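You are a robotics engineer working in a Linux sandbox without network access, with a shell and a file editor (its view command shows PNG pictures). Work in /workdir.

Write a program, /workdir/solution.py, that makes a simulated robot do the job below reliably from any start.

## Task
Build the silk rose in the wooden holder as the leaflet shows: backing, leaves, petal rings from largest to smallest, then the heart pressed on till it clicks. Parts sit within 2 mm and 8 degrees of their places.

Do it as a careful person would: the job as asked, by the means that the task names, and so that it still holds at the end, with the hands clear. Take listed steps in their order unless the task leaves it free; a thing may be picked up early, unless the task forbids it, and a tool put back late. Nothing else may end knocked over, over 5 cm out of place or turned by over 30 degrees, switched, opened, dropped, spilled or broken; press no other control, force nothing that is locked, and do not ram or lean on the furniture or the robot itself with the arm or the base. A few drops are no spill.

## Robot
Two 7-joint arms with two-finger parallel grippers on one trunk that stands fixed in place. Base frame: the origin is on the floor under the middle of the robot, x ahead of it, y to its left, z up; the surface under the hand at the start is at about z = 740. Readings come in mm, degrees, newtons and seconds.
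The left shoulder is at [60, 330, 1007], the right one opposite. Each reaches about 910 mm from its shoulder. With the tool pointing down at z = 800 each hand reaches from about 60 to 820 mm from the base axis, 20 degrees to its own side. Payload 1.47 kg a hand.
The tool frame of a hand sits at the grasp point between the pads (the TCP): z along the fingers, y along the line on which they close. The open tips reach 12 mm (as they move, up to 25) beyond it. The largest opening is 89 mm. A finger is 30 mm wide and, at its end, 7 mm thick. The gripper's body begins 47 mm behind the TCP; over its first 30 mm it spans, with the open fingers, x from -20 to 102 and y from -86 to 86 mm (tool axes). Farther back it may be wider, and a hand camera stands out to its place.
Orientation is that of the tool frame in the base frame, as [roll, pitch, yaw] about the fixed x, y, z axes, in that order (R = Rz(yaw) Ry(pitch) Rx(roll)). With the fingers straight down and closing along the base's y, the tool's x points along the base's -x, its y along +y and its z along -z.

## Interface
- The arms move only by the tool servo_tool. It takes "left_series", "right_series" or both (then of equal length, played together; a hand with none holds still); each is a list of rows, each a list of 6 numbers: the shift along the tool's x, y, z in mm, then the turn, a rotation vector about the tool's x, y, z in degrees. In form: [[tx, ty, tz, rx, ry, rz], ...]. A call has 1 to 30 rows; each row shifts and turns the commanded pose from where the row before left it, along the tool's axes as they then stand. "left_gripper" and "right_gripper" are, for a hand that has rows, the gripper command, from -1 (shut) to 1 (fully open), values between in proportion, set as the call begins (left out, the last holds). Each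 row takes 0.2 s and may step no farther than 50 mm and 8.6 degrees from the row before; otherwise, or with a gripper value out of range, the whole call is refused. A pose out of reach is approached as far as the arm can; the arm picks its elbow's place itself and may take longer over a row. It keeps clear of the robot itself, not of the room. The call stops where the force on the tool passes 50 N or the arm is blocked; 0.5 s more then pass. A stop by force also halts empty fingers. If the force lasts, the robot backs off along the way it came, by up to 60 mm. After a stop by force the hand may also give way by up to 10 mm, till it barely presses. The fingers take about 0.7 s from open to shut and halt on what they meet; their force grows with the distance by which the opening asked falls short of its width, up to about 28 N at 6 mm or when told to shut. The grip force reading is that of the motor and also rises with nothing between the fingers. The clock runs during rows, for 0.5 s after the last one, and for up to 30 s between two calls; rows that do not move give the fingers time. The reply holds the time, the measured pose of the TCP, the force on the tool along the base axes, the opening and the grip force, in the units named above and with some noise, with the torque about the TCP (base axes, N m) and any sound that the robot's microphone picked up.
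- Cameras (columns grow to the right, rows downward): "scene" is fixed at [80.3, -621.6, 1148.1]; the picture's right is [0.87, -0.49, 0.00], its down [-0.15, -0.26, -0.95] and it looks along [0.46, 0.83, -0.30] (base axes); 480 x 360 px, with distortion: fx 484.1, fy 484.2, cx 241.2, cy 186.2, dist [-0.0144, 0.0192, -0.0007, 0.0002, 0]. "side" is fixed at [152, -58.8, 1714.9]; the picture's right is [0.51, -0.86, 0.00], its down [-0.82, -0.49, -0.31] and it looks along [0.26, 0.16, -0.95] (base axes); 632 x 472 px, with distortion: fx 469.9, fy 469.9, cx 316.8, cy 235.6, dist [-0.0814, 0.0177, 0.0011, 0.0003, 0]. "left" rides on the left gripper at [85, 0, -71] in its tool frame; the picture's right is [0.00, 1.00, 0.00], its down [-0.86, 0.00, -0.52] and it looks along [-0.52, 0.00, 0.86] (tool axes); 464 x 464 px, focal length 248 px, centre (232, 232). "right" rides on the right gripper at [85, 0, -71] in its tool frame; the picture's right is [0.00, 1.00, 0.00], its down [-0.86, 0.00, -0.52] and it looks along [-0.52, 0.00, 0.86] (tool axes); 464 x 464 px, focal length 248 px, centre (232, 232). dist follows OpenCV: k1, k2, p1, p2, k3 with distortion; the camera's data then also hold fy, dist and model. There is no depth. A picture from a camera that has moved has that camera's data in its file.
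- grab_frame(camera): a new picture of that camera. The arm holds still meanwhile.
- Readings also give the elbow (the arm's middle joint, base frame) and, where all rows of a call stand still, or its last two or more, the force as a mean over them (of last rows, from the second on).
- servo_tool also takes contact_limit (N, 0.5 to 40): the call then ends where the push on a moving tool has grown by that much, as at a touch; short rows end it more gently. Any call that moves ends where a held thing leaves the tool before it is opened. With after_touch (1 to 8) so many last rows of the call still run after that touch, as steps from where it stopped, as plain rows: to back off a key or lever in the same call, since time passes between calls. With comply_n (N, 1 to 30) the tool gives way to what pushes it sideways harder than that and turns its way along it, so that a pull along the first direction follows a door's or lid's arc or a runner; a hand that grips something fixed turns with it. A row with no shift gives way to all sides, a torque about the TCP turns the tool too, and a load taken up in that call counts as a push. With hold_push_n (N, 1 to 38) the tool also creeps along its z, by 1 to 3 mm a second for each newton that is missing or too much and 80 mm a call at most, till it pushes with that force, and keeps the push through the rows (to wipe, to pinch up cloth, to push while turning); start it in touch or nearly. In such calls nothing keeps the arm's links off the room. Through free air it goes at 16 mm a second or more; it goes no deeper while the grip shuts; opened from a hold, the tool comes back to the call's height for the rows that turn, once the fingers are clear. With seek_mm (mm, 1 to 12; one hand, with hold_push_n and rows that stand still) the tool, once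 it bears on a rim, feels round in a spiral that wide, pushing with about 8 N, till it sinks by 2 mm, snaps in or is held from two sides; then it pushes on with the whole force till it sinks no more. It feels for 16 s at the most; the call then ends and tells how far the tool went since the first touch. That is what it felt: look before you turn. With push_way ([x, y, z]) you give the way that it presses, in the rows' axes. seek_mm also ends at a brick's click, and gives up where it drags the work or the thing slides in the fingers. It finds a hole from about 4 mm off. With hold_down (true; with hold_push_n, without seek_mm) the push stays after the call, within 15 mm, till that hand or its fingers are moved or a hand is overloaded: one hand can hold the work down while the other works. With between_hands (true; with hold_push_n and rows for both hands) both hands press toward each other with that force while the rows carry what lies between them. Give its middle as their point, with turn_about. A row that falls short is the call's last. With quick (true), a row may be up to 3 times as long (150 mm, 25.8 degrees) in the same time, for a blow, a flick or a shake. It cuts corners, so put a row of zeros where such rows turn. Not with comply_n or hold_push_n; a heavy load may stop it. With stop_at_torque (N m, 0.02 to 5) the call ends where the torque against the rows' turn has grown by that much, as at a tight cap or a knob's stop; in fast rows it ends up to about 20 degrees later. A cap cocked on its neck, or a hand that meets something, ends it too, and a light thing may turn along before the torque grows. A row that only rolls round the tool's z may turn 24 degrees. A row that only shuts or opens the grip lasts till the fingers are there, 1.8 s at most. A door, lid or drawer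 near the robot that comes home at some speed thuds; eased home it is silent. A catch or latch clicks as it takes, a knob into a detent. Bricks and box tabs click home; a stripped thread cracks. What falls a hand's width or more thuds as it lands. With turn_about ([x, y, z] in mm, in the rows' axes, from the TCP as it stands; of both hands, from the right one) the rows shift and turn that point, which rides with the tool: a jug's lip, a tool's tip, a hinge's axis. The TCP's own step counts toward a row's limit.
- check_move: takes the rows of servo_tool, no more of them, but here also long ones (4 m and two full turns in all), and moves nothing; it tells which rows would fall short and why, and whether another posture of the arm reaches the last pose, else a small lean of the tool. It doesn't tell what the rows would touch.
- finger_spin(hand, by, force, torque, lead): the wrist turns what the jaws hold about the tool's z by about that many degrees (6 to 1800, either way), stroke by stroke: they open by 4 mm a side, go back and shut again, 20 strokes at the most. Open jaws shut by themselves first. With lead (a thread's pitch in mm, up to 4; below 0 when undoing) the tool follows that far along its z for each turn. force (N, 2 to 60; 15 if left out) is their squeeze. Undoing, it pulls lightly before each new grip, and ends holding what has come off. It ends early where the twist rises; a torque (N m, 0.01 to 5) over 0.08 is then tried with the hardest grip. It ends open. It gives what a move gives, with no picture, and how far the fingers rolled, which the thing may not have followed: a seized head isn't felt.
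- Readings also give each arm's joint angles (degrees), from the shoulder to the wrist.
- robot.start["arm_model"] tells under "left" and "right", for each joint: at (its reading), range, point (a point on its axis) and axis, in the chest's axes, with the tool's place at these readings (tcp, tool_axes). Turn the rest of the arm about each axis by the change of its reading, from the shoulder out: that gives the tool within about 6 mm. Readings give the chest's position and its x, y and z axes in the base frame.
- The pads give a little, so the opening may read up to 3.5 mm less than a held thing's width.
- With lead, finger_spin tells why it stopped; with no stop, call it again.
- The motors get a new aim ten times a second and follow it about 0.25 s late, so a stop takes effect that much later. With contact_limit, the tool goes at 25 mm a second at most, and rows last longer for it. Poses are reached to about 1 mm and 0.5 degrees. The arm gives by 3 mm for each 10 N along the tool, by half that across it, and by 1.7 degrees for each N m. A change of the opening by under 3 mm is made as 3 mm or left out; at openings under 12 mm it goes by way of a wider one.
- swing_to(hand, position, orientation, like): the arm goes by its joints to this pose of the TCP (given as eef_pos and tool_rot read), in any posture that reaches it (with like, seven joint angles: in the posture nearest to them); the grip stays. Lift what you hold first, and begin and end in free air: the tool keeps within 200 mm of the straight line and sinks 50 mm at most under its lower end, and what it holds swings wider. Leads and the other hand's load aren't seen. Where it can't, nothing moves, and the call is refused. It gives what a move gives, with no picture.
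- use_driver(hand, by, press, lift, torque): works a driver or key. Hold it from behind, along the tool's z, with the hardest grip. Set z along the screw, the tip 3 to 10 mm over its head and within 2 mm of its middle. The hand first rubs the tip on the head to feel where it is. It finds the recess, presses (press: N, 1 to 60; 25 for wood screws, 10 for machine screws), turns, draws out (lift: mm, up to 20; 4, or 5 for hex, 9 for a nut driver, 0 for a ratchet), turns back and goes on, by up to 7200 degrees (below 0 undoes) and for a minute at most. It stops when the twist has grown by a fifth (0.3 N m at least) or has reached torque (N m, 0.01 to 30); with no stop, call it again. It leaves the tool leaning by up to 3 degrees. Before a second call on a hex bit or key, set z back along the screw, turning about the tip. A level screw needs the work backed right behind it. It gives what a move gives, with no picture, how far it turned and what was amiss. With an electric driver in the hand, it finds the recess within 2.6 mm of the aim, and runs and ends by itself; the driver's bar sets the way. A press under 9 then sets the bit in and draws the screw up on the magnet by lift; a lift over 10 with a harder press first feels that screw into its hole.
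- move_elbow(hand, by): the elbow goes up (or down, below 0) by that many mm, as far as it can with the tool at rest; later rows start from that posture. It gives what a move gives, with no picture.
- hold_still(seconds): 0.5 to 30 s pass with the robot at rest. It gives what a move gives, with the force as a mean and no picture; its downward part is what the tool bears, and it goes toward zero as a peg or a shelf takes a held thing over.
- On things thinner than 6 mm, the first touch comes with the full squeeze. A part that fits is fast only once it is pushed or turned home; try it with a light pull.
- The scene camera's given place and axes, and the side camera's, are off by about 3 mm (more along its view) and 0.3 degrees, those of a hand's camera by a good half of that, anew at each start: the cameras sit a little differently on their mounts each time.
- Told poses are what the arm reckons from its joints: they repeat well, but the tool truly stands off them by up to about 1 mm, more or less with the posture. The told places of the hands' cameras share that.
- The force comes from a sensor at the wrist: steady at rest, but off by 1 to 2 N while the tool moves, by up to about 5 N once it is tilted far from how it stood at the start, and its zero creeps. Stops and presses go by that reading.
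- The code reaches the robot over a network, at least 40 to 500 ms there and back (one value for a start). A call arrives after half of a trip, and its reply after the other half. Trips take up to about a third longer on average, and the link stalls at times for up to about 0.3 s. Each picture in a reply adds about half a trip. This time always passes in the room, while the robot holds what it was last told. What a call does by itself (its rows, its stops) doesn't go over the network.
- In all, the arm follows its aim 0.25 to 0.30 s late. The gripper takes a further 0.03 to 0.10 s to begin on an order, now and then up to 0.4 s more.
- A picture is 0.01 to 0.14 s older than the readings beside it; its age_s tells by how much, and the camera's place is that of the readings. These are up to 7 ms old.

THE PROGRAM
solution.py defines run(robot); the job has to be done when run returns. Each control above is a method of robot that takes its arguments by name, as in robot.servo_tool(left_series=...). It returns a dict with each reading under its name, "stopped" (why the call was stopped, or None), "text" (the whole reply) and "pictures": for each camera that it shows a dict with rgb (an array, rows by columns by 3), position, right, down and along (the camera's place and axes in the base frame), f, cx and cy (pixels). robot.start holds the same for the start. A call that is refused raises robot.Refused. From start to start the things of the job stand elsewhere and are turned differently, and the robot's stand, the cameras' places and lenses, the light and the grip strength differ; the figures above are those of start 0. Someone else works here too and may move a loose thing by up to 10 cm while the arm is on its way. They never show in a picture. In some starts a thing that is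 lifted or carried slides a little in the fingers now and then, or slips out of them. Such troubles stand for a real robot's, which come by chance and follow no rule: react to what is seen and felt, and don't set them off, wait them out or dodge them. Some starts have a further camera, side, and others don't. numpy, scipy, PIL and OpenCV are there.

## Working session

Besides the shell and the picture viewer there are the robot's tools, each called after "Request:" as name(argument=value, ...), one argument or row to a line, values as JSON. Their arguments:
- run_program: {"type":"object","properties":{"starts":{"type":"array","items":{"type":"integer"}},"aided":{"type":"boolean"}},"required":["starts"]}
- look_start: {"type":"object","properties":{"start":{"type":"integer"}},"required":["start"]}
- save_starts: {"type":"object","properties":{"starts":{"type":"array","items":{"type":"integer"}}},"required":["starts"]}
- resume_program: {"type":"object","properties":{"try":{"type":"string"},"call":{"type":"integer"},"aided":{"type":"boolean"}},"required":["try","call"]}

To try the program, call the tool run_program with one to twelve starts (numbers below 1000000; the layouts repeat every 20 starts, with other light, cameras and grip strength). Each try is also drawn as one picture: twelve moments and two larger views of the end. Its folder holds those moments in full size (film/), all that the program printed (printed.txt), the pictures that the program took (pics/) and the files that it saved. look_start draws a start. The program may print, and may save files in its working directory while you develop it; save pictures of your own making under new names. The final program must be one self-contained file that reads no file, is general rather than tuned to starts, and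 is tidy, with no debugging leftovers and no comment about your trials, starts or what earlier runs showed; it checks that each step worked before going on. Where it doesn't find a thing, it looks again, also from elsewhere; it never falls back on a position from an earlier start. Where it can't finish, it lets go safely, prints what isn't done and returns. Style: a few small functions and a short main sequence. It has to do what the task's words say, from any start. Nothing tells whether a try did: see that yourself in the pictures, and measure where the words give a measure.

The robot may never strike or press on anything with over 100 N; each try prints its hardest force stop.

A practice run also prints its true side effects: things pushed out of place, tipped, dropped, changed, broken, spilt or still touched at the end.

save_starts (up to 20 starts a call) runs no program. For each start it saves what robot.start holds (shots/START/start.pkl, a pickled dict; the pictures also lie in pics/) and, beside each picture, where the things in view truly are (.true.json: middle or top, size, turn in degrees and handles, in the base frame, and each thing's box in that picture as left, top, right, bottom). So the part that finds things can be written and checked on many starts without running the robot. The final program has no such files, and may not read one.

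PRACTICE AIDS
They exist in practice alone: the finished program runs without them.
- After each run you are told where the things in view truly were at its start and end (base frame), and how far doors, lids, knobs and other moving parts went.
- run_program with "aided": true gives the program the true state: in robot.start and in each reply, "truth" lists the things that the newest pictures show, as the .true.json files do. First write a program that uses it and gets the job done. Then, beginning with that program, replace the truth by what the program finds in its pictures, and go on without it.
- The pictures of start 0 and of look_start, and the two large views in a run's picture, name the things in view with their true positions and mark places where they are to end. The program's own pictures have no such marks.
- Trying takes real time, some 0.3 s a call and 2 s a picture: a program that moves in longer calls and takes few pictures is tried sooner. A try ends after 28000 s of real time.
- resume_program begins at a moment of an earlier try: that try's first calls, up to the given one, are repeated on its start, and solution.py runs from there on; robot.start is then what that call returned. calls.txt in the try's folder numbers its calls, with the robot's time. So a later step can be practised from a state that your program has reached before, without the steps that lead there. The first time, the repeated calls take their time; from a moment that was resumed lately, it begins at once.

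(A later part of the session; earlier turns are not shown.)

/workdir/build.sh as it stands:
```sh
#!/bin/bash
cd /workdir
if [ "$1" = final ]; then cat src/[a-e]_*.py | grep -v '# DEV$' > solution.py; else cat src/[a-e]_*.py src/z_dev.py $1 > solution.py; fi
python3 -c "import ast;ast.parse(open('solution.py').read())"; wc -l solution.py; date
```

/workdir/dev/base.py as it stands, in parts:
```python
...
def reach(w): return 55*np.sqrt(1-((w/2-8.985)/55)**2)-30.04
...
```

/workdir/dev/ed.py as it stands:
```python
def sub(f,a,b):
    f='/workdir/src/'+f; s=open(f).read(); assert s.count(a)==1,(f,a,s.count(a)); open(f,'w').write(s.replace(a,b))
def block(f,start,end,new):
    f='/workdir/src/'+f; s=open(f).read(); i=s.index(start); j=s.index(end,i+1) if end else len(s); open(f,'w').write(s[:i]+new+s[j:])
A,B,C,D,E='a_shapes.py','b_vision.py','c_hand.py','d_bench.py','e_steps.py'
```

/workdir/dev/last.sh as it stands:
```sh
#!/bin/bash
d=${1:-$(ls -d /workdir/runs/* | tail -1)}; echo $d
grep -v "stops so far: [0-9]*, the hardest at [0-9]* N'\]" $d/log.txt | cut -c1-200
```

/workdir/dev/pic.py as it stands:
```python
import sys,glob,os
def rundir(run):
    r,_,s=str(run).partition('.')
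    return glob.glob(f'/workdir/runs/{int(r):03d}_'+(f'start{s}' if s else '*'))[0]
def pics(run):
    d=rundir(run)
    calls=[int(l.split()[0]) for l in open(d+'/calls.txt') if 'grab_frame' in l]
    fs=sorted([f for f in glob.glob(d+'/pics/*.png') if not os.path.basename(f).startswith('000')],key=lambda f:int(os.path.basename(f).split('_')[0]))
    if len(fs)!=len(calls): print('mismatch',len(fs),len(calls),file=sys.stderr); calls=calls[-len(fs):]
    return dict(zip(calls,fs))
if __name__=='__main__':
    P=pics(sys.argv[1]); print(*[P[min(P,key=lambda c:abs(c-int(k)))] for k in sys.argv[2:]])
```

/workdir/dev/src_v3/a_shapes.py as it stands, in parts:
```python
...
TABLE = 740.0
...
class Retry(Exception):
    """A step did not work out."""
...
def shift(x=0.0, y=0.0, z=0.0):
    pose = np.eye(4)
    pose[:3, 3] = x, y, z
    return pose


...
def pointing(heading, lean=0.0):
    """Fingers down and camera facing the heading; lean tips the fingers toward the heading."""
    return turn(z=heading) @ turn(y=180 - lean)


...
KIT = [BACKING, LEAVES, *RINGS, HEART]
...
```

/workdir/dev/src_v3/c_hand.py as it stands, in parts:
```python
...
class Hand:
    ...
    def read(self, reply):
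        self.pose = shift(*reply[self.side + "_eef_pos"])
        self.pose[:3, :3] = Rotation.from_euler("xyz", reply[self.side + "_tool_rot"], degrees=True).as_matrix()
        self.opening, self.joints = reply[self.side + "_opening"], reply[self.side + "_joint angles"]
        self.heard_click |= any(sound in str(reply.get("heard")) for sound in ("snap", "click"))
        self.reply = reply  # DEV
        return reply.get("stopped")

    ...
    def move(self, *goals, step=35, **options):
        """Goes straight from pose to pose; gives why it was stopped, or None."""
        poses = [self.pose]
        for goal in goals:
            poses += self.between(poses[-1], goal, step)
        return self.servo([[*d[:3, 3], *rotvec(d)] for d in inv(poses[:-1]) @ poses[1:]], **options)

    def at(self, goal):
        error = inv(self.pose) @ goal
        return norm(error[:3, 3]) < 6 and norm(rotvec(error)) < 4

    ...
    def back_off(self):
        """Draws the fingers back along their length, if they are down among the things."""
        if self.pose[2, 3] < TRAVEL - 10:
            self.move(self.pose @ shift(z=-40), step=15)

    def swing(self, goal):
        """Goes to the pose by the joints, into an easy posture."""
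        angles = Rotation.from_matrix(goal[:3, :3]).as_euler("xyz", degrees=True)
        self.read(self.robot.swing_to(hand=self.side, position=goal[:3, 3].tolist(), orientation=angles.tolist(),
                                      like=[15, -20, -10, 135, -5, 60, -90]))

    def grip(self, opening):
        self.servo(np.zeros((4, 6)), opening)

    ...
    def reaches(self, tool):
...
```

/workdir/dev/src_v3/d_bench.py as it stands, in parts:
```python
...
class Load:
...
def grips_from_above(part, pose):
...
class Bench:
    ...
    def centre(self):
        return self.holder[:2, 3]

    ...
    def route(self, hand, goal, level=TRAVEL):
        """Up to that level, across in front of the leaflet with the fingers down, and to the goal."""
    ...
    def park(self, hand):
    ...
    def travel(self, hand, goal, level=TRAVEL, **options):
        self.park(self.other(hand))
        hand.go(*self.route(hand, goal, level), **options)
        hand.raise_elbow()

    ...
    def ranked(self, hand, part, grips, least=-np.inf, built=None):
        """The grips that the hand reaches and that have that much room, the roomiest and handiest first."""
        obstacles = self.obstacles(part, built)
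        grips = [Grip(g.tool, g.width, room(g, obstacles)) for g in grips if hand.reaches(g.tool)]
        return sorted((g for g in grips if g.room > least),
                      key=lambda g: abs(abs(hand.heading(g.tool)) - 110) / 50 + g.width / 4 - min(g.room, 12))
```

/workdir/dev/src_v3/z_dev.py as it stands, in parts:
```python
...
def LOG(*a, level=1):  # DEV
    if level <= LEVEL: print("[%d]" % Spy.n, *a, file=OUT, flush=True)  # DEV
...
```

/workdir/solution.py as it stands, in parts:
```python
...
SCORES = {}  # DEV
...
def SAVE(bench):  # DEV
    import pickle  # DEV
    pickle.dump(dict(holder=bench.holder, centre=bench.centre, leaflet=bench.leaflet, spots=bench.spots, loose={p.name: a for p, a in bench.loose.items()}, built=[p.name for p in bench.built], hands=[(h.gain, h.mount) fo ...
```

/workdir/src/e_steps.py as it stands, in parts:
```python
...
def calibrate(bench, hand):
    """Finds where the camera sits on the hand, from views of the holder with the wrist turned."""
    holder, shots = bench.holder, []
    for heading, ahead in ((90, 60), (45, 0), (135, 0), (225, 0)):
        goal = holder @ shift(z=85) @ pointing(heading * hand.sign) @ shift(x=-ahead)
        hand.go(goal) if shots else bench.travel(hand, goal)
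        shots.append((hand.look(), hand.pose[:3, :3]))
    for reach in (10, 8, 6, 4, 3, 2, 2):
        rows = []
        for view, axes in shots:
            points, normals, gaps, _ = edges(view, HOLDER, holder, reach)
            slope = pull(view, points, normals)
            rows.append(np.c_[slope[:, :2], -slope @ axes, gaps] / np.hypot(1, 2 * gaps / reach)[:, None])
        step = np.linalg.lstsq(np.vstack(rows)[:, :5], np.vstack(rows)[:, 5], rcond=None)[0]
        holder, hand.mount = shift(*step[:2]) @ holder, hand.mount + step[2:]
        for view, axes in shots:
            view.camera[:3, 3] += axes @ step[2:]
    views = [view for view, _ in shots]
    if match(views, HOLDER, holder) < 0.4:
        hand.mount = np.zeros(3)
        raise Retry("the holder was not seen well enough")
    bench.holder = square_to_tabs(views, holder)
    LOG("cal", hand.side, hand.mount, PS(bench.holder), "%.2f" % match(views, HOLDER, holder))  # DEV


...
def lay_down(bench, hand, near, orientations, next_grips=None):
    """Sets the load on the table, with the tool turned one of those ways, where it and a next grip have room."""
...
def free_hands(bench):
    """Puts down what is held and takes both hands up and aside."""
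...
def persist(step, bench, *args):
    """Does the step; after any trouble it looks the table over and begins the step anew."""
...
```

```bash
cd /workdir/dev && cat > /tmp/e.py <<'E'
from ed import *
block(C,'    def raise_elbow(self):','    def reaches(self','''    def sags(self):
        """The elbow sinks as the wrist turns to and fro, which costs reach."""
        return abs(self.joints[2]) > 45

    def raise_elbow(self):
        for _ in range(3):
            if self.sags():
                self.read(self.robot.move_elbow(hand=self.side, by=150))
                LOG("elbow", self.side, self.joints, level=2)  # DEV

''')
block(D,'    def park(self, hand):','    def travel(self','''    def park(self, hand):
        """Takes the hand aside; there an arm that is stuck, sags or has flipped its wrist can swing free."""
        goal = shift(400, self.centre[1] + 430 * hand.sign, TABLE + 200) @ pointing(90 * hand.sign)
        if norm((goal - hand.pose)[:3, 3]) > 20:
            if not hand.move(*self.route(hand, goal)):
                hand.raise_elbow()
                if not hand.at(goal) or hand.sags() or hand.joints[5] < 0:
                    LOG("swing", hand.side, hand.joints)  # DEV
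                    hand.swing(goal)
                    LOG("swung", hand.side, hand.joints)  # DEV
            if not hand.at(goal):
                raise Retry(f"the {hand.side} hand did not get out of the way")

''')
block(E,'def free_hands(bench):','def persist(','''def free_hands(bench):
    """Puts down what is held and takes both hands up and aside."""
    for hand in bench.hands:
        hand.back_off()
        if hand.load:
            hand.grip(0)
        try:
            if hand.load and hand.opening > 2:
                lay_down(bench, hand, hand.pose[:3, 3], [hand.pose])
            hand.load = None
        finally:  # a load that is still held is easier to put down from there
            bench.park(hand)


''')
E
PYTHONPATH=. python3 /tmp/e.py && cat > /tmp/body.py <<'E'
hand = bench.hands[0]; part = [p for p in KIT if p.name == "medium petal ring"][0]
g = bench.ranked(hand, part, grips_from_above(part, bench.loose[part]), 0)[0]
hand.load = Load(part, inv(g.tool) @ bench.loose[part], hand.opening, 0); del bench.loose[part]
LOG("start", hand.joints, hand.opening)
LOG("freed", persist(free_hands, bench), [h.joints for h in bench.hands])
E
python3 resume.py 54.137 44 /tmp/body.py 66
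```

```text
1185 solution.py
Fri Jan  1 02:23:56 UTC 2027
```

Request:
resume_program(
  try="054_start137",
  call=66,
  aided=true,
)

```text
start 137: the program ran to its end; ended at 200 s after 24 calls; force stops 0; side effects: none; picture: runs/055_start137/film.png
truly, at the start (base frame, mm): brooch backing middle [300.0, 27.0, 760.0], turned 45.0 degrees; leaf collar middle [388.0, 306.0, 747.0], turned -61.0 degrees; largest petal ring middle [336.0, -147.0, 750.0], turned 24.0 degrees; large petal ring middle [294.0, 124.0, 752.0], turned -26.0 degrees; medium petal ring middle [478.0, 22.0, 753.0], turned 176.0 degrees; smallish petal ring middle [349.0, 438.0, 754.0], turned 151.0 degrees; small petal ring middle [488.0, 115.0, 754.0], turned -162.0 degrees; smallest petal ring middle [477.0, -71.0, 753.0], turned -15.0 degrees; rose heart middle [366.0, 22.0, 750.0], turned -32.0 degrees; brown stock box middle [662.0, 550.0, 769.0], turned -91.0 degrees; leaflet middle [632.0, 81.0, 873.0], turned -89.0 degrees; large yellow ribbon reel middle [662.0, -350.0, 753.0], turned -70.0 degrees
truly, at the end (base frame, mm): brooch backing middle [300.0, 27.0, 760.0], turned 45.0 degrees; leaf collar middle [388.0, 306.0, 747.0], turned -61.0 degrees; largest petal ring middle [336.0, -147.0, 750.0], turned 24.0 degrees; large petal ring middle [294.0, 124.0, 752.0], turned -26.0 degrees; medium petal ring middle [460.0, 469.0, 753.0], turned -138.0 degrees; smallish petal ring middle [349.0, 438.0, 754.0], turned 151.0 degrees; small petal ring middle [488.0, 115.0, 754.0], turned -162.0 degrees; smallest petal ring middle [477.0, -71.0, 753.0], turned -15.0 degrees; rose heart middle [366.0, 22.0, 750.0], turned -32.0 degrees; brown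 stock box middle [662.0, 550.0, 769.0], turned -91.0 degrees; large yellow ribbon reel middle [662.0, -350.0, 753.0], turned -70.0 degrees
free_hands: the left hand did not arrive: out of reach
```

```bash
cd /workdir && dev/last.sh | head -60
```

```text
/workdir/runs/055_start137
[66] start [175.4, -79.8, -90.4, 88.4, -79.9, 90.0, -52.7] 61.6
[69] short [ 46.9 -45.8  57.7] yaw 0.0 tilt 0.0 [ 473.5 -170.1  794.4] 43.9001745330138 [175.2, -74.9, -91.3, 87.5, -74.8, 89.2, -53.6]
[73] swing left [175.2, -71.6, -92.4, 86.9, -71.4, 88.6, -54.6]
[74] swung left [3.2, -14.8, -31.9, 134.6, -9.0, 58.5, -113.3]
[74] RETRY free_hands the left hand did not arrive: out of reach
[77]   laid [460.4 469.6 740.5] yaw 107.7 tilt 0.3 head 90 room 27 0.5
[89] survey missing [] low 0.68 leaflet [ 542.2 -129.5  740.   535.8  290.5  740. ] 405
[90] freed True [[3.9, -14.8, -32.5, 134.6, -9.3, 58.6, -112.9], [15.8, -24.7, -14.8, 144.5, -6.8, 59.7, -84.1]]
```

View /workdir/runs/055_start137/film.png

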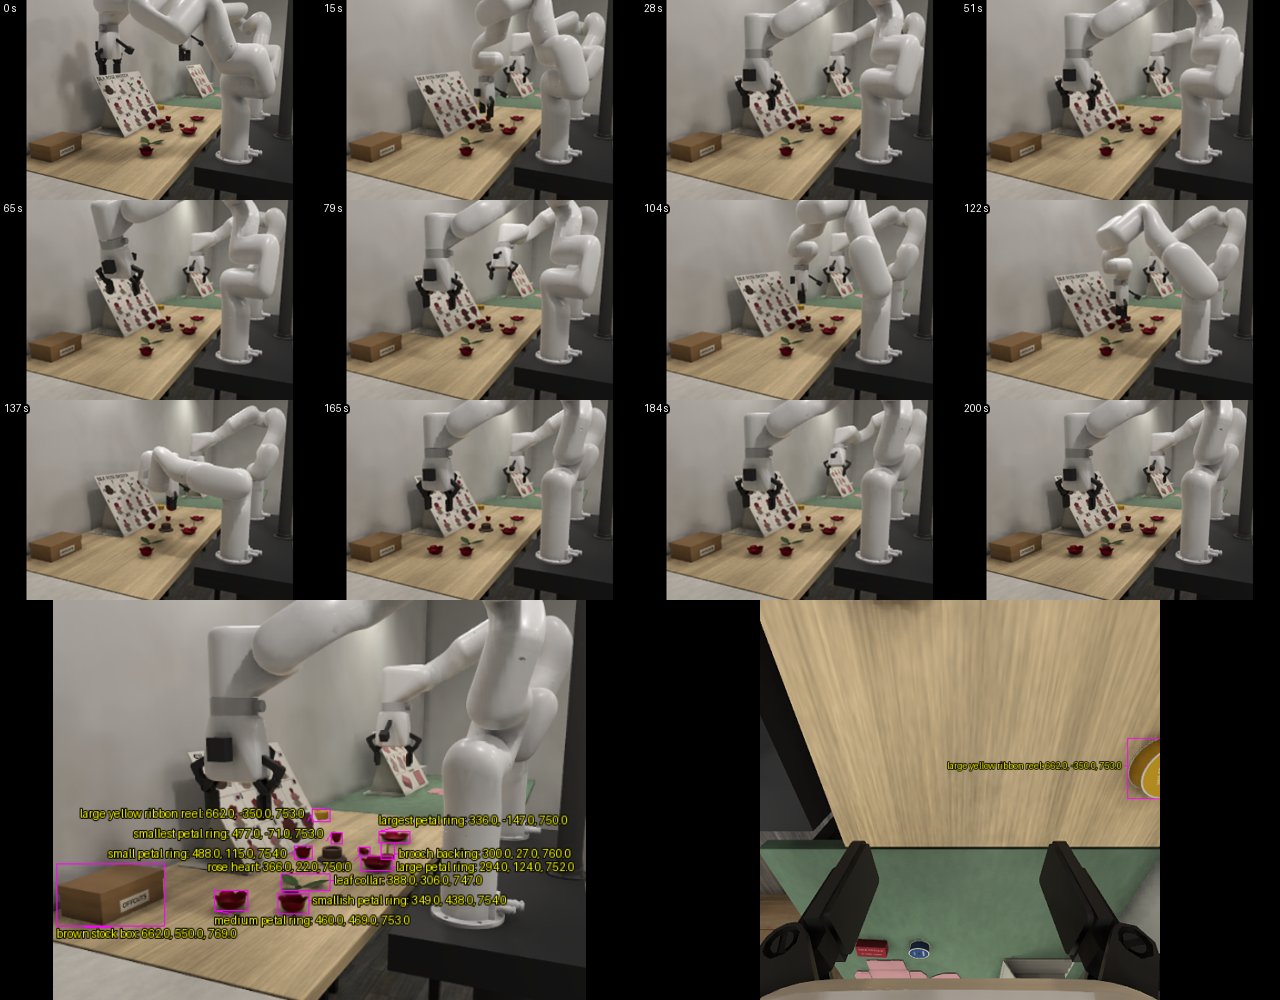

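```bash
cd /workdir && sed -n 60,80p runs/055_start137/calls.txt; grep -n "TRAVEL =\|TRAVEL,.*=\|^TABLE\|^REACH" src/a_shapes.py
```

```text
60 126.8 s servo_tool
61 127.1 s grab_frame
62 129.1 s servo_tool
63 129.4 s grab_frame
64 131.3 s servo_tool
65 133.4 s servo_tool
66 136.7 s servo_tool
67 138.2 s servo_tool
68 139.8 s servo_tool
69 141.5 s servo_tool
70 142.6 s servo_tool
71 143.7 s move_elbow
72 144.9 s move_elbow
73 146.0 s move_elbow
74 150.4 s swing_to
75 152.1 s servo_tool
76 155.4 s servo_tool
77 158.6 s servo_tool
78 160.5 s servo_tool
79 161.9 s servo_tool
80 164.6 s servo_tool
17:TABLE = 740.0
18:TRAVEL = TABLE + 135                    # at this height of the TCP a load clears the rose
19:REACH = 675.0                           # from a shoulder, with the fingers down
```

```bash
cd /workdir/dev && cat > /tmp/e.py <<'E'
from ed import *
sub(E,'''    holder, shots = bench.holder, []
    for heading''','''    bench.park(hand)
    holder, shots = bench.holder, []
    for heading''')
E
PYTHONPATH=. python3 /tmp/e.py && cd .. && ./build.sh
```

```text
1169 solution.py
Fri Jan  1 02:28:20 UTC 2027
```

Request:
run_program(
  starts=[137,129,12],
  aided=true,
)

```text
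start 137: the program ran to its end; ended at 867 s after 458 calls; force stops 0; side effects: none; picture: runs/056_start137/film.png
truly, at the start (base frame, mm): brooch backing middle [300.0, 27.0, 760.0], turned 45.0 degrees; leaf collar middle [388.0, 306.0, 747.0], turned -61.0 degrees; largest petal ring middle [336.0, -147.0, 750.0], turned 24.0 degrees; large petal ring middle [294.0, 124.0, 752.0], turned -26.0 degrees; medium petal ring middle [478.0, 22.0, 753.0], turned 176.0 degrees; smallish petal ring middle [349.0, 438.0, 754.0], turned 151.0 degrees; small petal ring middle [488.0, 115.0, 754.0], turned -162.0 degrees; smallest petal ring middle [477.0, -71.0, 753.0], turned -15.0 degrees; rose heart middle [366.0, 22.0, 750.0], turned -32.0 degrees; brown stock box middle [662.0, 550.0, 769.0], turned -91.0 degrees; leaflet middle [632.0, 81.0, 873.0], turned -89.0 degrees; large yellow ribbon reel middle [662.0, -350.0, 753.0], turned -70.0 degrees
truly, at the end (base frame, mm): brooch backing middle [417.0, 101.0, 785.0], turned 45.0 degrees; leaf collar middle [401.0, 102.0, 780.0], turned -93.0 degrees; largest petal ring middle [417.0, 100.0, 785.0], turned 51.0 degrees; large petal ring middle [416.0, 101.0, 791.0], turned -92.0 degrees; medium petal ring middle [417.0, 100.0, 795.0], turned -165.0 degrees; smallish petal ring middle [417.0, 100.0, 799.0], turned 179.0 degrees; small petal ring middle [417.0, 100.0, 802.0], turned -177.0 degrees; smallest petal ring middle [416.0, 101.0, 805.0], turned 154.0 degrees; rose heart middle [417.0, 101.0, 812.0], turned 162.0 degrees; brown stock box middle [662.0, 550.0, 769.0], turned -91.0 degrees; large yellow ribbon reel middle [662.0, -350.0, 753.0], turned -70.0 degrees
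clear_away: the left hand did not arrive: stopped in row 9 (left hand): the held thing left the tool; the commanded pose is now the measured one
mount: the right hand did not arrive: stopped in row 6 (right hand): the held thing left the tool; the commanded pose is now the measured one

start 129: the program ran to its end; ended at 573 s after 343 calls; force stops 0; side effects: none; picture: runs/056_start129/film.png
truly, at the start (base frame, mm): brooch backing middle [379.0, -118.0, 760.0], turned -65.0 degrees; leaf collar middle [418.0, 400.0, 747.0], turned 77.0 degrees; largest petal ring middle [646.0, -256.0, 750.0], turned -80.0 degrees; large petal ring middle [344.0, 1.0, 752.0], turned 83.0 degrees; medium petal ring middle [479.0, -227.0, 753.0], turned 124.0 degrees; smallish petal ring middle [473.0, 272.0, 754.0], turned 8.0 degrees; small petal ring middle [496.0, 147.0, 754.0], turned -157.0 degrees; smallest petal ring middle [378.0, -188.0, 753.0], turned 132.0 degrees; rose heart middle [426.0, 23.0, 750.0], turned 167.0 degrees; large yellow ribbon reel middle [712.0, -400.0, 753.0], turned -70.0 degrees; leaflet middle [666.0, 47.0, 873.0], turned -93.0 degrees
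truly, at the end (base frame, mm): brooch backing middle [467.0, 50.0, 785.0], turned -71.0 degrees; leaf collar middle [474.0, 37.0, 780.0], turned 27.0 degrees; largest petal ring middle [466.0, 50.0, 785.0], turned -94.0 degrees; large petal ring middle [467.0, 50.0, 791.0], turned 124.0 degrees; medium petal ring middle [467.0, 49.0, 795.0], turned 124.0 degrees; smallish petal ring middle [466.0, 49.0, 799.0], turned -1.0 degrees; small petal ring middle [467.0, 49.0, 802.0], turned -91.0 degrees; smallest petal ring middle [467.0, 50.0, 805.0], turned 149.0 degrees; rose heart middle [467.0, 50.0, 812.0], turned -41.0 degrees; brown stock box middle [712.0, 500.0, 769.0], turned -91.0 degrees; large yellow ribbon reel middle [712.0, -400.0, 753.0], turned -70.0 degrees

start 12: the program ran to its end; ended at 620 s after 390 calls; force stops 0; side effects: none; picture: runs/056_start12/film.png
truly, at the start (base frame, mm): brooch backing middle [489.0, -83.0, 760.0], turned -118.0 degrees; leaf collar middle [372.0, 175.0, 747.0], turned 159.0 degrees; largest petal ring middle [534.0, -340.0, 750.0], turned 128.0 degrees; large petal ring middle [340.0, -34.0, 752.0], turned -117.0 degrees; medium petal ring middle [365.0, -256.0, 753.0], turned 44.0 degrees; smallish petal ring middle [524.0, 265.0, 754.0], turned -41.0 degrees; small petal ring middle [482.0, -170.0, 754.0], turned 150.0 degrees; smallest petal ring middle [238.0, -209.0, 753.0], turned -71.0 degrees; rose heart middle [312.0, -336.0, 750.0], turned -104.0 degrees; leaflet middle [640.0, -29.0, 873.0], turned -87.0 degrees; large yellow ribbon reel middle [662.0, -500.0, 753.0], turned -70.0 degrees
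truly, at the end (base frame, mm): brooch backing middle [417.0, -50.0, 785.0], turned -127.0 degrees; leaf collar middle [424.0, -38.0, 780.0], turned 148.0 degrees; largest petal ring middle [417.0, -50.0, 785.0], turned 121.0 degrees; large petal ring middle [416.0, -51.0, 791.0], turned -93.0 degrees; medium petal ring middle [416.0, -51.0, 795.0], turned 55.0 degrees; smallish petal ring middle [416.0, -51.0, 799.0], turned 0.0 degrees; small petal ring middle [417.0, -51.0, 802.0], turned 90.0 degrees; smallest petal ring middle [416.0, -50.0, 805.0], turned 30.0 degrees; rose heart middle [417.0, -50.0, 812.0], turned 43.0 degrees; brown stock box middle [662.0, 400.0, 769.0], turned -91.0 degrees; large yellow ribbon reel middle [662.0, -500.0, 753.0], turned -70.0 degrees
mount: the right hand did not arrive: stopped in row 7 (right hand): the held thing left the tool; the commanded pose is now the measured one
```

```bash
cd /workdir && for d in runs/056_*; do dev/last.sh $d | grep "runs/\|RETRY\|swing\|swung\|short\|DONE\|pressed\|holder\|!\|cal "; done
```

```text
runs/056_start12
[1] holder [418.  -47.7 740. ] yaw 0.0 tilt 0.0 0.751768668118797 [[44.0, 3.2, 4.5, 97.9, -0.3, 78.9, -131.4], [-30.1, -18.6, 6.0, 124.2, 2.1, 74.3, -115.1]]
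[11] cal left [ 1.3 -0.2 -2.3] [417.2 -48.8 740. ] yaw 0.5 tilt 0.0 0.80
[21] cal right [ 3.4 -0.9 -1.3] [417.3 -49.3 740. ] yaw -1.0 tilt 0.0 0.85
[254]    ! ['stopped in row 7 (right hand): the held thing left the tool; the commanded pose is now the measured one']
[254] short [ 52.   14.2 -25.3] yaw 7.1 tilt 0.4 [ 359.  -111.2  875. ] -133.3065764294382 [30.9, -18.8, 5.0, 157.1, 2.9, 41.9, -20.3]
[254] RETRY mount the right hand did not arrive: stopped in row 7 (right hand): the held thing left the tool; the commanded pose is now the measured one
[384]    ! ['heard: snap']
[384] pressed 5 [0.2 0.1 0.4] [ 0.5  0.2 -1. ]
[389] swing right [128.4, 19.1, -154.0, 139.0, 9.9, 58.7, -121.9]
[390] swung right [4.2, -19.3, -26.2, 139.2, -9.7, 58.5, -105.6]
[390] DONE True
runs/056_start129
[0] holder [467.2  50.1 740. ] yaw 0.0 tilt 0.0 0.8630583811742069 [[40.9, -8.2, -11.9, 114.7, -1.8, 73.3, -150.4], [102.6, -36.1, -87.5, 106.6, -37.0, 78.1, -155.4]]
[11] cal left [ 1.   0.  -0.6] [467.7  50.1 740. ] yaw 0.5 tilt 0.0 0.76
[21] cal right [-2.3  0.1  2.5] [467.3  48.8 740. ] yaw -1.0 tilt 0.0 0.84
[341]    ! ['heard: snap']
[341] pressed 11 [-0.1  0.8 -0.6] [-0.1  1.4 -2.2]
[343] DONE True
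runs/056_start137
[0] holder [416.7  99.7 740. ] yaw 0.0 tilt 0.0 0.8660170283727099 [[106.6, -45.4, -79.8, 98.7, -44.6, 91.0, -149.9], [82.7, -27.5, -47.6, 115.1, -20.1, 84.6, -139.5]]
[11] cal left [-0.5 -0.2 -0.1] [417.6  99.5 740. ] yaw 0.0 tilt 0.0 0.91
[21] cal right [0.8 0.4 4.1] [416.5  99.7 740. ] yaw -0.5 tilt 0.0 0.91
[61]    ! ['stopped in row 9 (left hand): the held thing left the tool; the commanded pose is now the measured one']
[61] short [-0.2 -0.3  0.1] yaw -0.0 tilt 0.3 [397.1 210.1 802.1] 82.60034906709092 [28.7, -2.8, -9.2, 151.7, -1.3, 31.0, -76.7]
[61] RETRY clear_away the left hand did not arrive: stopped in row 9 (left hand): the held thing left the tool; the commanded pose is now the measured one
[298]    ! ['stopped in row 6 (right hand): the held thing left the tool; the commanded pose is now the measured one']
[298] short [ 33.4 -12.1 -26.8] yaw -16.2 tilt 0.1 [442.   18.6 875. ] -72.50388876672187 [52.3, 16.0, -14.3, 118.0, 5.3, 46.7, -56.5]
[298] RETRY mount the right hand did not arrive: stopped in row 6 (right hand): the held thing left the tool; the commanded pose is now the measured one
[455]    ! ['heard: snap']
[455] pressed 11 [-0.3 -0.  -0.2] [ 0.2  0.8 -1.5]
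[458] DONE True
```

```bash
cd /workdir && ./build.sh final && cp solution.py dev/final_v5.py && grep -c "LOG\|DEV\|\.reply\|SCORES\|SAVE\|Spy\|truth" solution.py; awk 'length>120' solution.py; python3 -m pyflakes solution.py 2>&1 | head; diff dev/final_v4.py solution.py
```

```text
1112 solution.py
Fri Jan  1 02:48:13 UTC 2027
0
python3.13: No module named pyflakes
535a536,539
>     def sags(self):
>         """The elbow sinks as the wrist turns to and fro, which costs reach."""
>         return abs(self.joints[2]) > 45
> 
537d540
<         """The elbow sags as the wrist turns to and fro, which costs reach."""
539c542
<             if abs(self.joints[2]) > 45:
---
>             if self.sags():
696a700
>         """Takes the hand aside; there an arm that is stuck, sags or has flipped its wrist can swing free."""
699,701c703,706
<             stopped = hand.move(*self.route(hand, goal))
<             if not stopped and (not hand.at(goal) or hand.joints[5] < 0):  # the arm is stuck or its wrist has flipped
<                 hand.swing(goal)
---
>             if not hand.move(*self.route(hand, goal)):
>                 hand.raise_elbow()
>                 if not hand.at(goal) or hand.sags() or hand.joints[5] < 0:
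>                     hand.swing(goal)
704d708
<             hand.raise_elbow()
778a783
>     bench.park(hand)
1075c1080,1081
<             if hand.opening > 2:
---
>         try:
>             if hand.load and hand.opening > 2:
1077,1079c1083,1085
<         hand.load = None
<     for hand in bench.hands:
<         bench.park(hand)
---
>             hand.load = None
>         finally:  # a load that is still held is easier to put down from there
>             bench.park(hand)
```

Request:
run_program(
  starts=[143,144,145,146,147,148,149,150,151,152],
)

```text
start 143: the program ran to its end; ended at 707 s after 355 calls; force stops 0; side effects: none; picture: runs/057_start143/film.png
truly, at the start (base frame, mm): brooch backing middle [398.0, 341.0, 760.0], turned -104.0 degrees; leaf collar middle [291.0, 359.0, 747.0], turned 167.0 degrees; largest petal ring middle [322.0, -286.0, 750.0], turned 177.0 degrees; large petal ring middle [435.0, 259.0, 752.0], turned 1.0 degrees; medium petal ring middle [346.0, 114.0, 753.0], turned 12.0 degrees; smallish petal ring middle [444.0, 108.0, 754.0], turned 17.0 degrees; small petal ring middle [469.0, 3.0, 754.0], turned 174.0 degrees; smallest petal ring middle [310.0, 24.0, 753.0], turned 25.0 degrees; rose heart middle [458.0, -56.0, 750.0], turned 26.0 degrees; leaflet middle [628.0, 58.0, 873.0], turned -94.0 degrees
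truly, at the end (base frame, mm): brooch backing middle [417.0, 51.0, 785.0], turned -105.0 degrees; leaf collar middle [424.0, 64.0, 780.0], turned 151.0 degrees; largest petal ring middle [417.0, 52.0, 785.0], turned -164.0 degrees; large petal ring middle [416.0, 50.0, 791.0], turned -17.0 degrees; medium petal ring middle [417.0, 50.0, 795.0], turned 55.0 degrees; smallish petal ring middle [417.0, 51.0, 799.0], turned 1.0 degrees; small petal ring middle [417.0, 51.0, 802.0], turned -179.0 degrees; smallest petal ring middle [417.0, 50.0, 805.0], turned 29.0 degrees; rose heart middle [417.0, 51.0, 812.0], turned 81.0 degrees; brown stock box middle [662.0, 500.0, 769.0], turned -91.0 degrees; large yellow ribbon reel middle [662.0, -400.0, 753.0], turned -70.0 degrees

start 144: the program ran to its end; ended at 571 s after 311 calls; force stops 0; side effects: none; picture: runs/057_start144/film.png
truly, at the start (base frame, mm): brooch backing middle [372.0, -132.0, 760.0], turned -155.0 degrees; leaf collar middle [343.0, 189.0, 747.0], turned 154.0 degrees; largest petal ring middle [554.0, -301.0, 750.0], turned -102.0 degrees; large petal ring middle [284.0, 23.0, 752.0], turned -160.0 degrees; medium petal ring middle [362.0, -219.0, 753.0], turned 102.0 degrees; smallish petal ring middle [467.0, 314.0, 754.0], turned -162.0 degrees; small petal ring middle [406.0, -326.0, 754.0], turned -142.0 degrees; smallest petal ring middle [305.0, -325.0, 753.0], turned 109.0 degrees; rose heart middle [435.0, -174.0, 750.0], turned -137.0 degrees; leaflet middle [641.0, 0.0, 873.0], turned -90.0 degrees
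truly, at the end (base frame, mm): brooch backing middle [417.0, 0.0, 785.0], turned -156.0 degrees; leaf collar middle [424.0, 14.0, 780.0], turned 152.0 degrees; largest petal ring middle [417.0, 1.0, 785.0], turned -163.0 degrees; large petal ring middle [416.0, 1.0, 791.0], turned -162.0 degrees; medium petal ring middle [417.0, 0.0, 795.0], turned 127.0 degrees; smallish petal ring middle [417.0, 0.0, 799.0], turned -179.0 degrees; small petal ring middle [417.0, 0.0, 802.0], turned -179.0 degrees; smallest petal ring middle [417.0, 1.0, 805.0], turned 151.0 degrees; rose heart middle [417.0, 0.0, 812.0], turned 51.0 degrees; brown stock box middle [662.0, 450.0, 769.0], turned -91.0 degrees; large yellow ribbon reel middle [662.0, -450.0, 753.0], turned -70.0 degrees

start 145: the program ran to its end; ended at 632 s after 366 calls; force stops 0; side effects: none; picture: runs/057_start145/film.png
truly, at the start (base frame, mm): brooch backing middle [470.0, 500.0, 760.0], turned -134.0 degrees; leaf collar middle [364.0, 459.0, 747.0], turned -68.0 degrees; largest petal ring middle [496.0, -163.0, 750.0], turned -18.0 degrees; large petal ring middle [392.0, 194.0, 752.0], turned 131.0 degrees; medium petal ring middle [380.0, -142.0, 753.0], turned -6.0 degrees; smallish petal ring middle [270.0, 247.0, 754.0], turned 169.0 degrees; small petal ring middle [380.0, 36.0, 754.0], turned -101.0 degrees; smallest petal ring middle [266.0, 70.0, 753.0], turned 101.0 degrees; rose heart middle [260.0, 0.0, 750.0], turned -85.0 degrees; leaflet middle [644.0, 133.0, 873.0], turned -89.0 degrees; large yellow ribbon reel middle [662.0, -350.0, 753.0], turned -70.0 degrees
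truly, at the end (base frame, mm): brooch backing middle [417.0, 100.0, 785.0], turned -135.0 degrees; leaf collar middle [402.0, 100.0, 780.0], turned -91.0 degrees; largest petal ring middle [416.0, 99.0, 785.0], turned -20.0 degrees; large petal ring middle [417.0, 100.0, 791.0], turned 126.0 degrees; medium petal ring middle [416.0, 100.0, 795.0], turned -18.0 degrees; smallish petal ring middle [417.0, 99.0, 799.0], turned -180.0 degrees; small petal ring middle [417.0, 100.0, 802.0], turned -93.0 degrees; smallest petal ring middle [417.0, 100.0, 805.0], turned 148.0 degrees; rose heart middle [417.0, 100.0, 812.0], turned 74.0 degrees; brown stock box middle [662.0, 550.0, 769.0], turned -91.0 degrees; large yellow ribbon reel middle [662.0, -350.0, 753.0], turned -70.0 degrees
mount: the right hand did not arrive: stopped in row 10 (right hand): the held thing left the tool; the commanded pose is now the measured one

start 146: the program ran to its end; ended at 684 s after 398 calls; force stops 0; side effects: none; picture: runs/057_start146/film.png
truly, at the start (base frame, mm): brooch backing middle [447.0, -30.0, 760.0], turned -133.0 degrees; leaf collar middle [290.0, 302.0, 747.0], turned -25.0 degrees; largest petal ring middle [432.0, -137.0, 750.0], turned 138.0 degrees; large petal ring middle [389.0, 154.0, 752.0], turned -16.0 degrees; medium petal ring middle [283.0, 70.0, 753.0], turned 88.0 degrees; smallish petal ring middle [460.0, 288.0, 754.0], turned -145.0 degrees; small petal ring middle [501.0, 173.0, 754.0], turned 76.0 degrees; smallest petal ring middle [260.0, 162.0, 753.0], turned -86.0 degrees; rose heart middle [364.0, 3.0, 750.0], turned 157.0 degrees; leaflet middle [641.0, 96.0, 873.0], turned -90.0 degrees; large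 yellow ribbon reel middle [662.0, -350.0, 753.0], turned -70.0 degrees
truly, at the end (base frame, mm): brooch backing middle [417.0, 101.0, 785.0], turned -158.0 degrees; leaf collar middle [402.0, 100.0, 780.0], turned -89.0 degrees; largest petal ring middle [418.0, 100.0, 785.0], turned 125.0 degrees; large petal ring middle [416.0, 100.0, 791.0], turned -18.0 degrees; medium petal ring middle [416.0, 100.0, 795.0], turned 127.0 degrees; smallish petal ring middle [417.0, 100.0, 799.0], turned -178.0 degrees; small petal ring middle [416.0, 101.0, 802.0], turned -178.0 degrees; smallest petal ring middle [416.0, 100.0, 805.0], turned -87.0 degrees; rose heart middle [417.0, 101.0, 812.0], turned -174.0 degrees; brown stock box middle [662.0, 550.0, 769.0], turned -91.0 degrees; large yellow ribbon reel middle [662.0, -350.0, 753.0], turned -70.0 degrees
mount: the backing has moved
mount: the left hand did not arrive: out of reach

start 147: the program ran to its end; ended at 556 s after 303 calls; force stops 0; side effects: none; picture: runs/057_start147/film.png
truly, at the start (base frame, mm): brooch backing middle [339.0, 187.0, 760.0], turned -158.0 degrees; leaf collar middle [423.0, 339.0, 747.0], turned -97.0 degrees; largest petal ring middle [406.0, -169.0, 750.0], turned -9.0 degrees; large petal ring middle [446.0, 178.0, 752.0], turned -39.0 degrees; medium petal ring middle [374.0, -13.0, 753.0], turned -9.0 degrees; smallish petal ring middle [503.0, 465.0, 754.0], turned 78.0 degrees; small petal ring middle [512.0, -279.0, 754.0], turned 49.0 degrees; smallest petal ring middle [485.0, -60.0, 753.0], turned -53.0 degrees; rose heart middle [473.0, 86.0, 750.0], turned 168.0 degrees; leaflet middle [695.0, 54.0, 873.0], turned -90.0 degrees
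truly, at the end (base frame, mm): brooch backing middle [517.0, 100.0, 785.0], turned -157.0 degrees; leaf collar middle [502.0, 99.0, 780.0], turned -88.0 degrees; largest petal ring middle [516.0, 99.0, 785.0], turned -17.0 degrees; large petal ring middle [517.0, 100.0, 791.0], turned -17.0 degrees; medium petal ring middle [517.0, 101.0, 795.0], turned -17.0 degrees; smallish petal ring middle [517.0, 100.0, 799.0], turned 91.0 degrees; small petal ring middle [517.0, 99.0, 802.0], turned 1.0 degrees; smallest petal ring middle [517.0, 99.0, 805.0], turned -89.0 degrees; rose heart middle [517.0, 100.0, 812.0], turned -151.0 degrees; brown stock box middle [762.0, 550.0, 769.0], turned -91.0 degrees; large yellow ribbon reel middle [762.0, -350.0, 753.0], turned -70.0 degrees

start 148: the program ran to its end; ended at 577 s after 323 calls; force stops 0; side effects: none; picture: runs/057_start148/film.png
truly, at the start (base frame, mm): brooch backing middle [357.0, 238.0, 760.0], turned -90.0 degrees; leaf collar middle [395.0, 76.0, 747.0], turned 120.0 degrees; largest petal ring middle [488.0, -235.0, 750.0], turned 41.0 degrees; large petal ring middle [523.0, 319.0, 752.0], turned -104.0 degrees; medium petal ring middle [436.0, -117.0, 753.0], turned -103.0 degrees; smallish petal ring middle [619.0, 425.0, 754.0], turned -104.0 degrees; small petal ring middle [568.0, 125.0, 754.0], turned -5.0 degrees; smallest petal ring middle [362.0, -88.0, 753.0], turned 68.0 degrees; rose heart middle [512.0, 220.0, 750.0], turned 44.0 degrees; leaflet middle [720.0, 137.0, 873.0], turned -87.0 degrees
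truly, at the end (base frame, mm): brooch backing middle [517.0, 100.0, 785.0], turned -91.0 degrees; leaf collar middle [525.0, 87.0, 780.0], turned 29.0 degrees; largest petal ring middle [518.0, 99.0, 785.0], turned 52.0 degrees; large petal ring middle [517.0, 100.0, 791.0], turned -90.0 degrees; medium petal ring middle [517.0, 100.0, 795.0], turned -18.0 degrees; smallish petal ring middle [517.0, 101.0, 799.0], turned -92.0 degrees; small petal ring middle [517.0, 100.0, 802.0], turned 1.0 degrees; smallest petal ring middle [517.0, 100.0, 805.0], turned 32.0 degrees; rose heart middle [517.0, 100.0, 812.0], turned -43.0 degrees; brown stock box middle [762.0, 550.0, 769.0], turned -91.0 degrees; large yellow ribbon reel middle [762.0, -350.0, 753.0], turned -70.0 degrees
mount: the heart has moved

start 149: the program ran to its end; ended at 671 s after 351 calls; force stops 0; side effects: none; picture: runs/057_start149/film.png
truly, at the start (base frame, mm): brooch backing middle [379.0, -118.0, 760.0], turned -65.0 degrees; leaf collar middle [418.0, 400.0, 747.0], turned 77.0 degrees; largest petal ring middle [646.0, -256.0, 750.0], turned -80.0 degrees; large petal ring middle [344.0, 1.0, 752.0], turned 83.0 degrees; medium petal ring middle [479.0, -227.0, 753.0], turned 124.0 degrees; smallish petal ring middle [473.0, 272.0, 754.0], turned 8.0 degrees; small petal ring middle [496.0, 147.0, 754.0], turned -157.0 degrees; smallest petal ring middle [378.0, -188.0, 753.0], turned 132.0 degrees; rose heart middle [426.0, 23.0, 750.0], turned 167.0 degrees; leaflet middle [666.0, 48.0, 873.0], turned -93.0 degrees
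truly, at the end (base frame, mm): brooch backing middle [467.0, 50.0, 785.0], turned -71.0 degrees; leaf collar middle [475.0, 36.0, 780.0], turned 27.0 degrees; largest petal ring middle [467.0, 50.0, 785.0], turned -94.0 degrees; large petal ring middle [468.0, 50.0, 791.0], turned 125.0 degrees; medium petal ring middle [467.0, 49.0, 795.0], turned 125.0 degrees; smallish petal ring middle [467.0, 50.0, 799.0], turned 0.0 degrees; small petal ring middle [467.0, 50.0, 802.0], turned -90.0 degrees; smallest petal ring middle [468.0, 50.0, 805.0], turned 151.0 degrees; rose heart middle [467.0, 50.0, 812.0], turned -55.0 degrees; brown stock box middle [712.0, 500.0, 769.0], turned -91.0 degrees; large yellow ribbon reel middle [712.0, -400.0, 753.0], turned -70.0 degrees
mount: the right hand did not arrive: stopped in row 5 (right hand): the held thing left the tool; the commanded pose is now the measured one

start 150: the program ran to its end; ended at 589 s after 361 calls; force stops 0; side effects: none; picture: runs/057_start150/film.png
truly, at the start (base frame, mm): brooch backing middle [275.0, 276.0, 760.0], turned 20.0 degrees; leaf collar middle [381.0, 157.0, 747.0], turned -93.0 degrees; largest petal ring middle [388.0, -289.0, 750.0], turned -5.0 degrees; large petal ring middle [332.0, -27.0, 752.0], turned 146.0 degrees; medium petal ring middle [305.0, -165.0, 753.0], turned -50.0 degrees; smallish petal ring middle [522.0, 253.0, 754.0], turned 138.0 degrees; small petal ring middle [467.0, -127.0, 754.0], turned -72.0 degrees; smallest petal ring middle [464.0, -201.0, 753.0], turned 15.0 degrees; rose heart middle [454.0, -11.0, 750.0], turned -167.0 degrees; leaflet middle [649.0, -60.0, 873.0], turned -90.0 degrees; brown stock box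 middle [662.0, 400.0, 769.0], turned -91.0 degrees
truly, at the end (base frame, mm): brooch backing middle [418.0, -50.0, 785.0], turned 25.0 degrees; leaf collar middle [403.0, -49.0, 780.0], turned -90.0 degrees; largest petal ring middle [417.0, -50.0, 785.0], turned -17.0 degrees; large petal ring middle [418.0, -49.0, 791.0], turned 125.0 degrees; medium petal ring middle [418.0, -49.0, 795.0], turned -18.0 degrees; smallish petal ring middle [417.0, -50.0, 799.0], turned 89.0 degrees; small petal ring middle [418.0, -50.0, 802.0], turned -1.0 degrees; smallest petal ring middle [418.0, -50.0, 805.0], turned 29.0 degrees; rose heart middle [418.0, -50.0, 812.0], turned 131.0 degrees; brown stock box middle [662.0, 400.0, 769.0], turned -91.0 degrees; large yellow ribbon reel middle [662.0, -500.0, 753.0], turned -70.0 degrees

start 151: the program ran to its end; ended at 704 s after 343 calls; force stops 0; side effects: none; picture: runs/057_start151/film.png
truly, at the start (base frame, mm): brooch backing middle [479.0, -98.0, 760.0], turned 151.0 degrees; leaf collar middle [414.0, 379.0, 747.0], turned -124.0 degrees; largest petal ring middle [518.0, -208.0, 750.0], turned 140.0 degrees; large petal ring middle [396.0, 28.0, 752.0], turned -95.0 degrees; medium petal ring middle [386.0, -210.0, 753.0], turned -70.0 degrees; smallish petal ring middle [367.0, 122.0, 754.0], turned -49.0 degrees; small petal ring middle [365.0, 226.0, 754.0], turned 0.0 degrees; smallest petal ring middle [555.0, 169.0, 753.0], turned -67.0 degrees; rose heart middle [566.0, 103.0, 750.0], turned -123.0 degrees; leaflet middle [713.0, 197.0, 873.0], turned -93.0 degrees; large yellow ribbon reel middle [762.0, -350.0, 753.0], turned -70.0 degrees
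truly, at the end (base frame, mm): brooch backing middle [517.0, 101.0, 785.0], turned 157.0 degrees; leaf collar middle [525.0, 114.0, 780.0], turned 149.0 degrees; largest petal ring middle [518.0, 101.0, 785.0], turned 125.0 degrees; large petal ring middle [516.0, 101.0, 791.0], turned -92.0 degrees; medium petal ring middle [517.0, 102.0, 795.0], turned -88.0 degrees; smallish petal ring middle [517.0, 102.0, 799.0], turned -88.0 degrees; small petal ring middle [517.0, 101.0, 802.0], turned -6.0 degrees; smallest petal ring middle [517.0, 100.0, 805.0], turned -59.0 degrees; rose heart middle [517.0, 101.0, 812.0], turned 116.0 degrees; brown stock box middle [762.0, 550.0, 769.0], turned -91.0 degrees; large yellow ribbon reel middle [762.0, -350.0, 753.0], turned -70.0 degrees

start 152: the program ran to its end; ended at 709 s after 396 calls; force stops 0; side effects: none; picture: runs/057_start152/film.png
truly, at the start (base frame, mm): brooch backing middle [489.0, -83.0, 760.0], turned -118.0 degrees; leaf collar middle [372.0, 175.0, 747.0], turned 159.0 degrees; largest petal ring middle [534.0, -340.0, 750.0], turned 128.0 degrees; large petal ring middle [340.0, -34.0, 752.0], turned -117.0 degrees; medium petal ring middle [365.0, -256.0, 753.0], turned 44.0 degrees; smallish petal ring middle [524.0, 265.0, 754.0], turned -41.0 degrees; small petal ring middle [482.0, -170.0, 754.0], turned 150.0 degrees; smallest petal ring middle [238.0, -209.0, 753.0], turned -71.0 degrees; rose heart middle [312.0, -336.0, 750.0], turned -104.0 degrees; leaflet middle [640.0, -29.0, 873.0], turned -87.0 degrees; large yellow ribbon reel middle [662.0, -500.0, 753.0], turned -70.0 degrees; brown stock box middle [662.0, 400.0, 769.0], turned -91.0 degrees
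truly, at the end (base frame, mm): brooch backing middle [417.0, -50.0, 785.0], turned -110.0 degrees; leaf collar middle [423.0, -36.0, 780.0], turned 152.0 degrees; largest petal ring middle [417.0, -50.0, 785.0], turned 124.0 degrees; large petal ring middle [416.0, -50.0, 791.0], turned -90.0 degrees; medium petal ring middle [416.0, -50.0, 795.0], turned 55.0 degrees; smallish petal ring middle [416.0, -50.0, 799.0], turned 1.0 degrees; small petal ring middle [417.0, -50.0, 802.0], turned 91.0 degrees; smallest petal ring middle [417.0, -50.0, 805.0], turned -89.0 degrees; rose heart middle [417.0, -50.0, 812.0], turned -148.0 degrees; brown stock box middle [662.0, 400.0, 769.0], turned -91.0 degrees; large yellow ribbon reel middle [662.0, -500.0, 753.0], turned -70.0 degrees
mount: the right hand did not arrive: stopped in row 10 (right hand): the held thing left the tool; the commanded pose is now the measured one
```

```bash
cd /workdir && ./build.sh; ls runs/057_start151/pics | tail -40 | tr '\n' ' '; cat dev/mont.py; cat dev/pic.py
```

```text
1169 solution.py
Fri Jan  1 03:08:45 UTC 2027
280_left.json 280_left.png 283_left.json 283_left.png 285_left.json 285_left.png 289_left.json 289_left.png 300_left.json 300_left.png 302_left.json 302_left.png 304_left.json 304_left.png 308_left.json 308_left.png 310_left.json 310_left.png 315_left.json 315_left.png 327_left.json 327_left.png 329_left.json 329_left.png 332_left.json 332_left.png 335_left.json 335_left.png 337_left.json 337_left.png 352_right.json 352_right.png 354_right.json 354_right.png 357_right.json 357_right.png 360_right.json 360_right.png 364_right.json 364_right.png import sys
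from PIL import Image
# usage: mont.py out cols scale rot files...
out,cols,scale,rot=sys.argv[1],int(sys.argv[2]),float(sys.argv[3]),int(sys.argv[4]); fs=sys.argv[5:]
crop=None
if ',' in fs[0]: crop=tuple(map(int,fs[0].split(','))); fs=fs[1:]
from PIL import ImageDraw
ims=[Image.open(f).convert('RGB') for f in fs]
if crop: ims=[i.crop(crop) for i in ims]
ims=[i.rotate(rot) for i in ims]
w=int(max(i.width for i in ims)*scale); h=int(max(i.height for i in ims)*scale)
W=Image.new('RGB',(w*cols,h*((len(ims)+cols-1)//cols)))
for k,im in enumerate(ims):
    W.paste(im.resize((int(im.width*scale),int(im.height*scale)),Image.LANCZOS),((k%cols)*w,(k//cols)*h))
    ImageDraw.Draw(W).text(((k%cols)*w+3,(k//cols)*h+3),fs[k].split('/')[-1],fill=(0,255,255))
W.point(lambda v:int((v/255)**.6*255)).save(out,quality=88)
import sys,glob,os
def rundir(run):
    r,_,s=str(run).partition('.')
    return glob.glob(f'/workdir/runs/{int(r):03d}_'+(f'start{s}' if s else '*'))[0]
def pics(run):
    d=rundir(run)
    calls=[int(l.split()[0]) for l in open(d+'/calls.txt') if 'grab_frame' in l]
    fs=sorted([f for f in glob.glob(d+'/pics/*.png') if not os.path.basename(f).startswith('000')],key=lambda f:int(os.path.basename(f).split('_')[0]))
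    if len(fs)!=len(calls): print('mismatch',len(fs),len(calls),file=sys.stderr); calls=calls[-len(fs):]
    return dict(zip(calls,fs))
if __name__=='__main__':
    P=pics(sys.argv[1]); print(*[P[min(P,key=lambda c:abs(c-int(k)))] for k in sys.argv[2:]])
```

Request:
run_program(
  starts=[151],
  aided=true,
)

```text
start 151: the program ran to its end; ended at 757 s after 369 calls; force stops 0; side effects: none; picture: runs/058_start151/film.png
truly, at the start (base frame, mm): brooch backing middle [479.0, -98.0, 760.0], turned 151.0 degrees; leaf collar middle [414.0, 379.0, 747.0], turned -124.0 degrees; largest petal ring middle [518.0, -208.0, 750.0], turned 140.0 degrees; large petal ring middle [396.0, 28.0, 752.0], turned -95.0 degrees; medium petal ring middle [386.0, -210.0, 753.0], turned -70.0 degrees; smallish petal ring middle [367.0, 122.0, 754.0], turned -49.0 degrees; small petal ring middle [365.0, 226.0, 754.0], turned 0.0 degrees; smallest petal ring middle [555.0, 169.0, 753.0], turned -67.0 degrees; rose heart middle [566.0, 103.0, 750.0], turned -123.0 degrees; leaflet middle [713.0, 197.0, 873.0], turned -93.0 degrees; large yellow ribbon reel middle [762.0, -350.0, 753.0], turned -70.0 degrees
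truly, at the end (base frame, mm): brooch backing middle [517.0, 101.0, 785.0], turned 154.0 degrees; leaf collar middle [525.0, 114.0, 780.0], turned 149.0 degrees; largest petal ring middle [518.0, 101.0, 785.0], turned 124.0 degrees; large petal ring middle [516.0, 101.0, 791.0], turned -91.0 degrees; medium petal ring middle [517.0, 101.0, 795.0], turned -91.0 degrees; smallish petal ring middle [517.0, 101.0, 799.0], turned -91.0 degrees; small petal ring middle [517.0, 100.0, 802.0], turned 90.0 degrees; smallest petal ring middle [516.0, 100.0, 805.0], turned -95.0 degrees; rose heart middle [517.0, 101.0, 812.0], turned 165.0 degrees; brown stock box middle [762.0, 550.0, 769.0], turned -91.0 degrees; large yellow ribbon reel middle [762.0, -350.0, 753.0], turned -70.0 degrees
mount: the largest petal ring has moved
```

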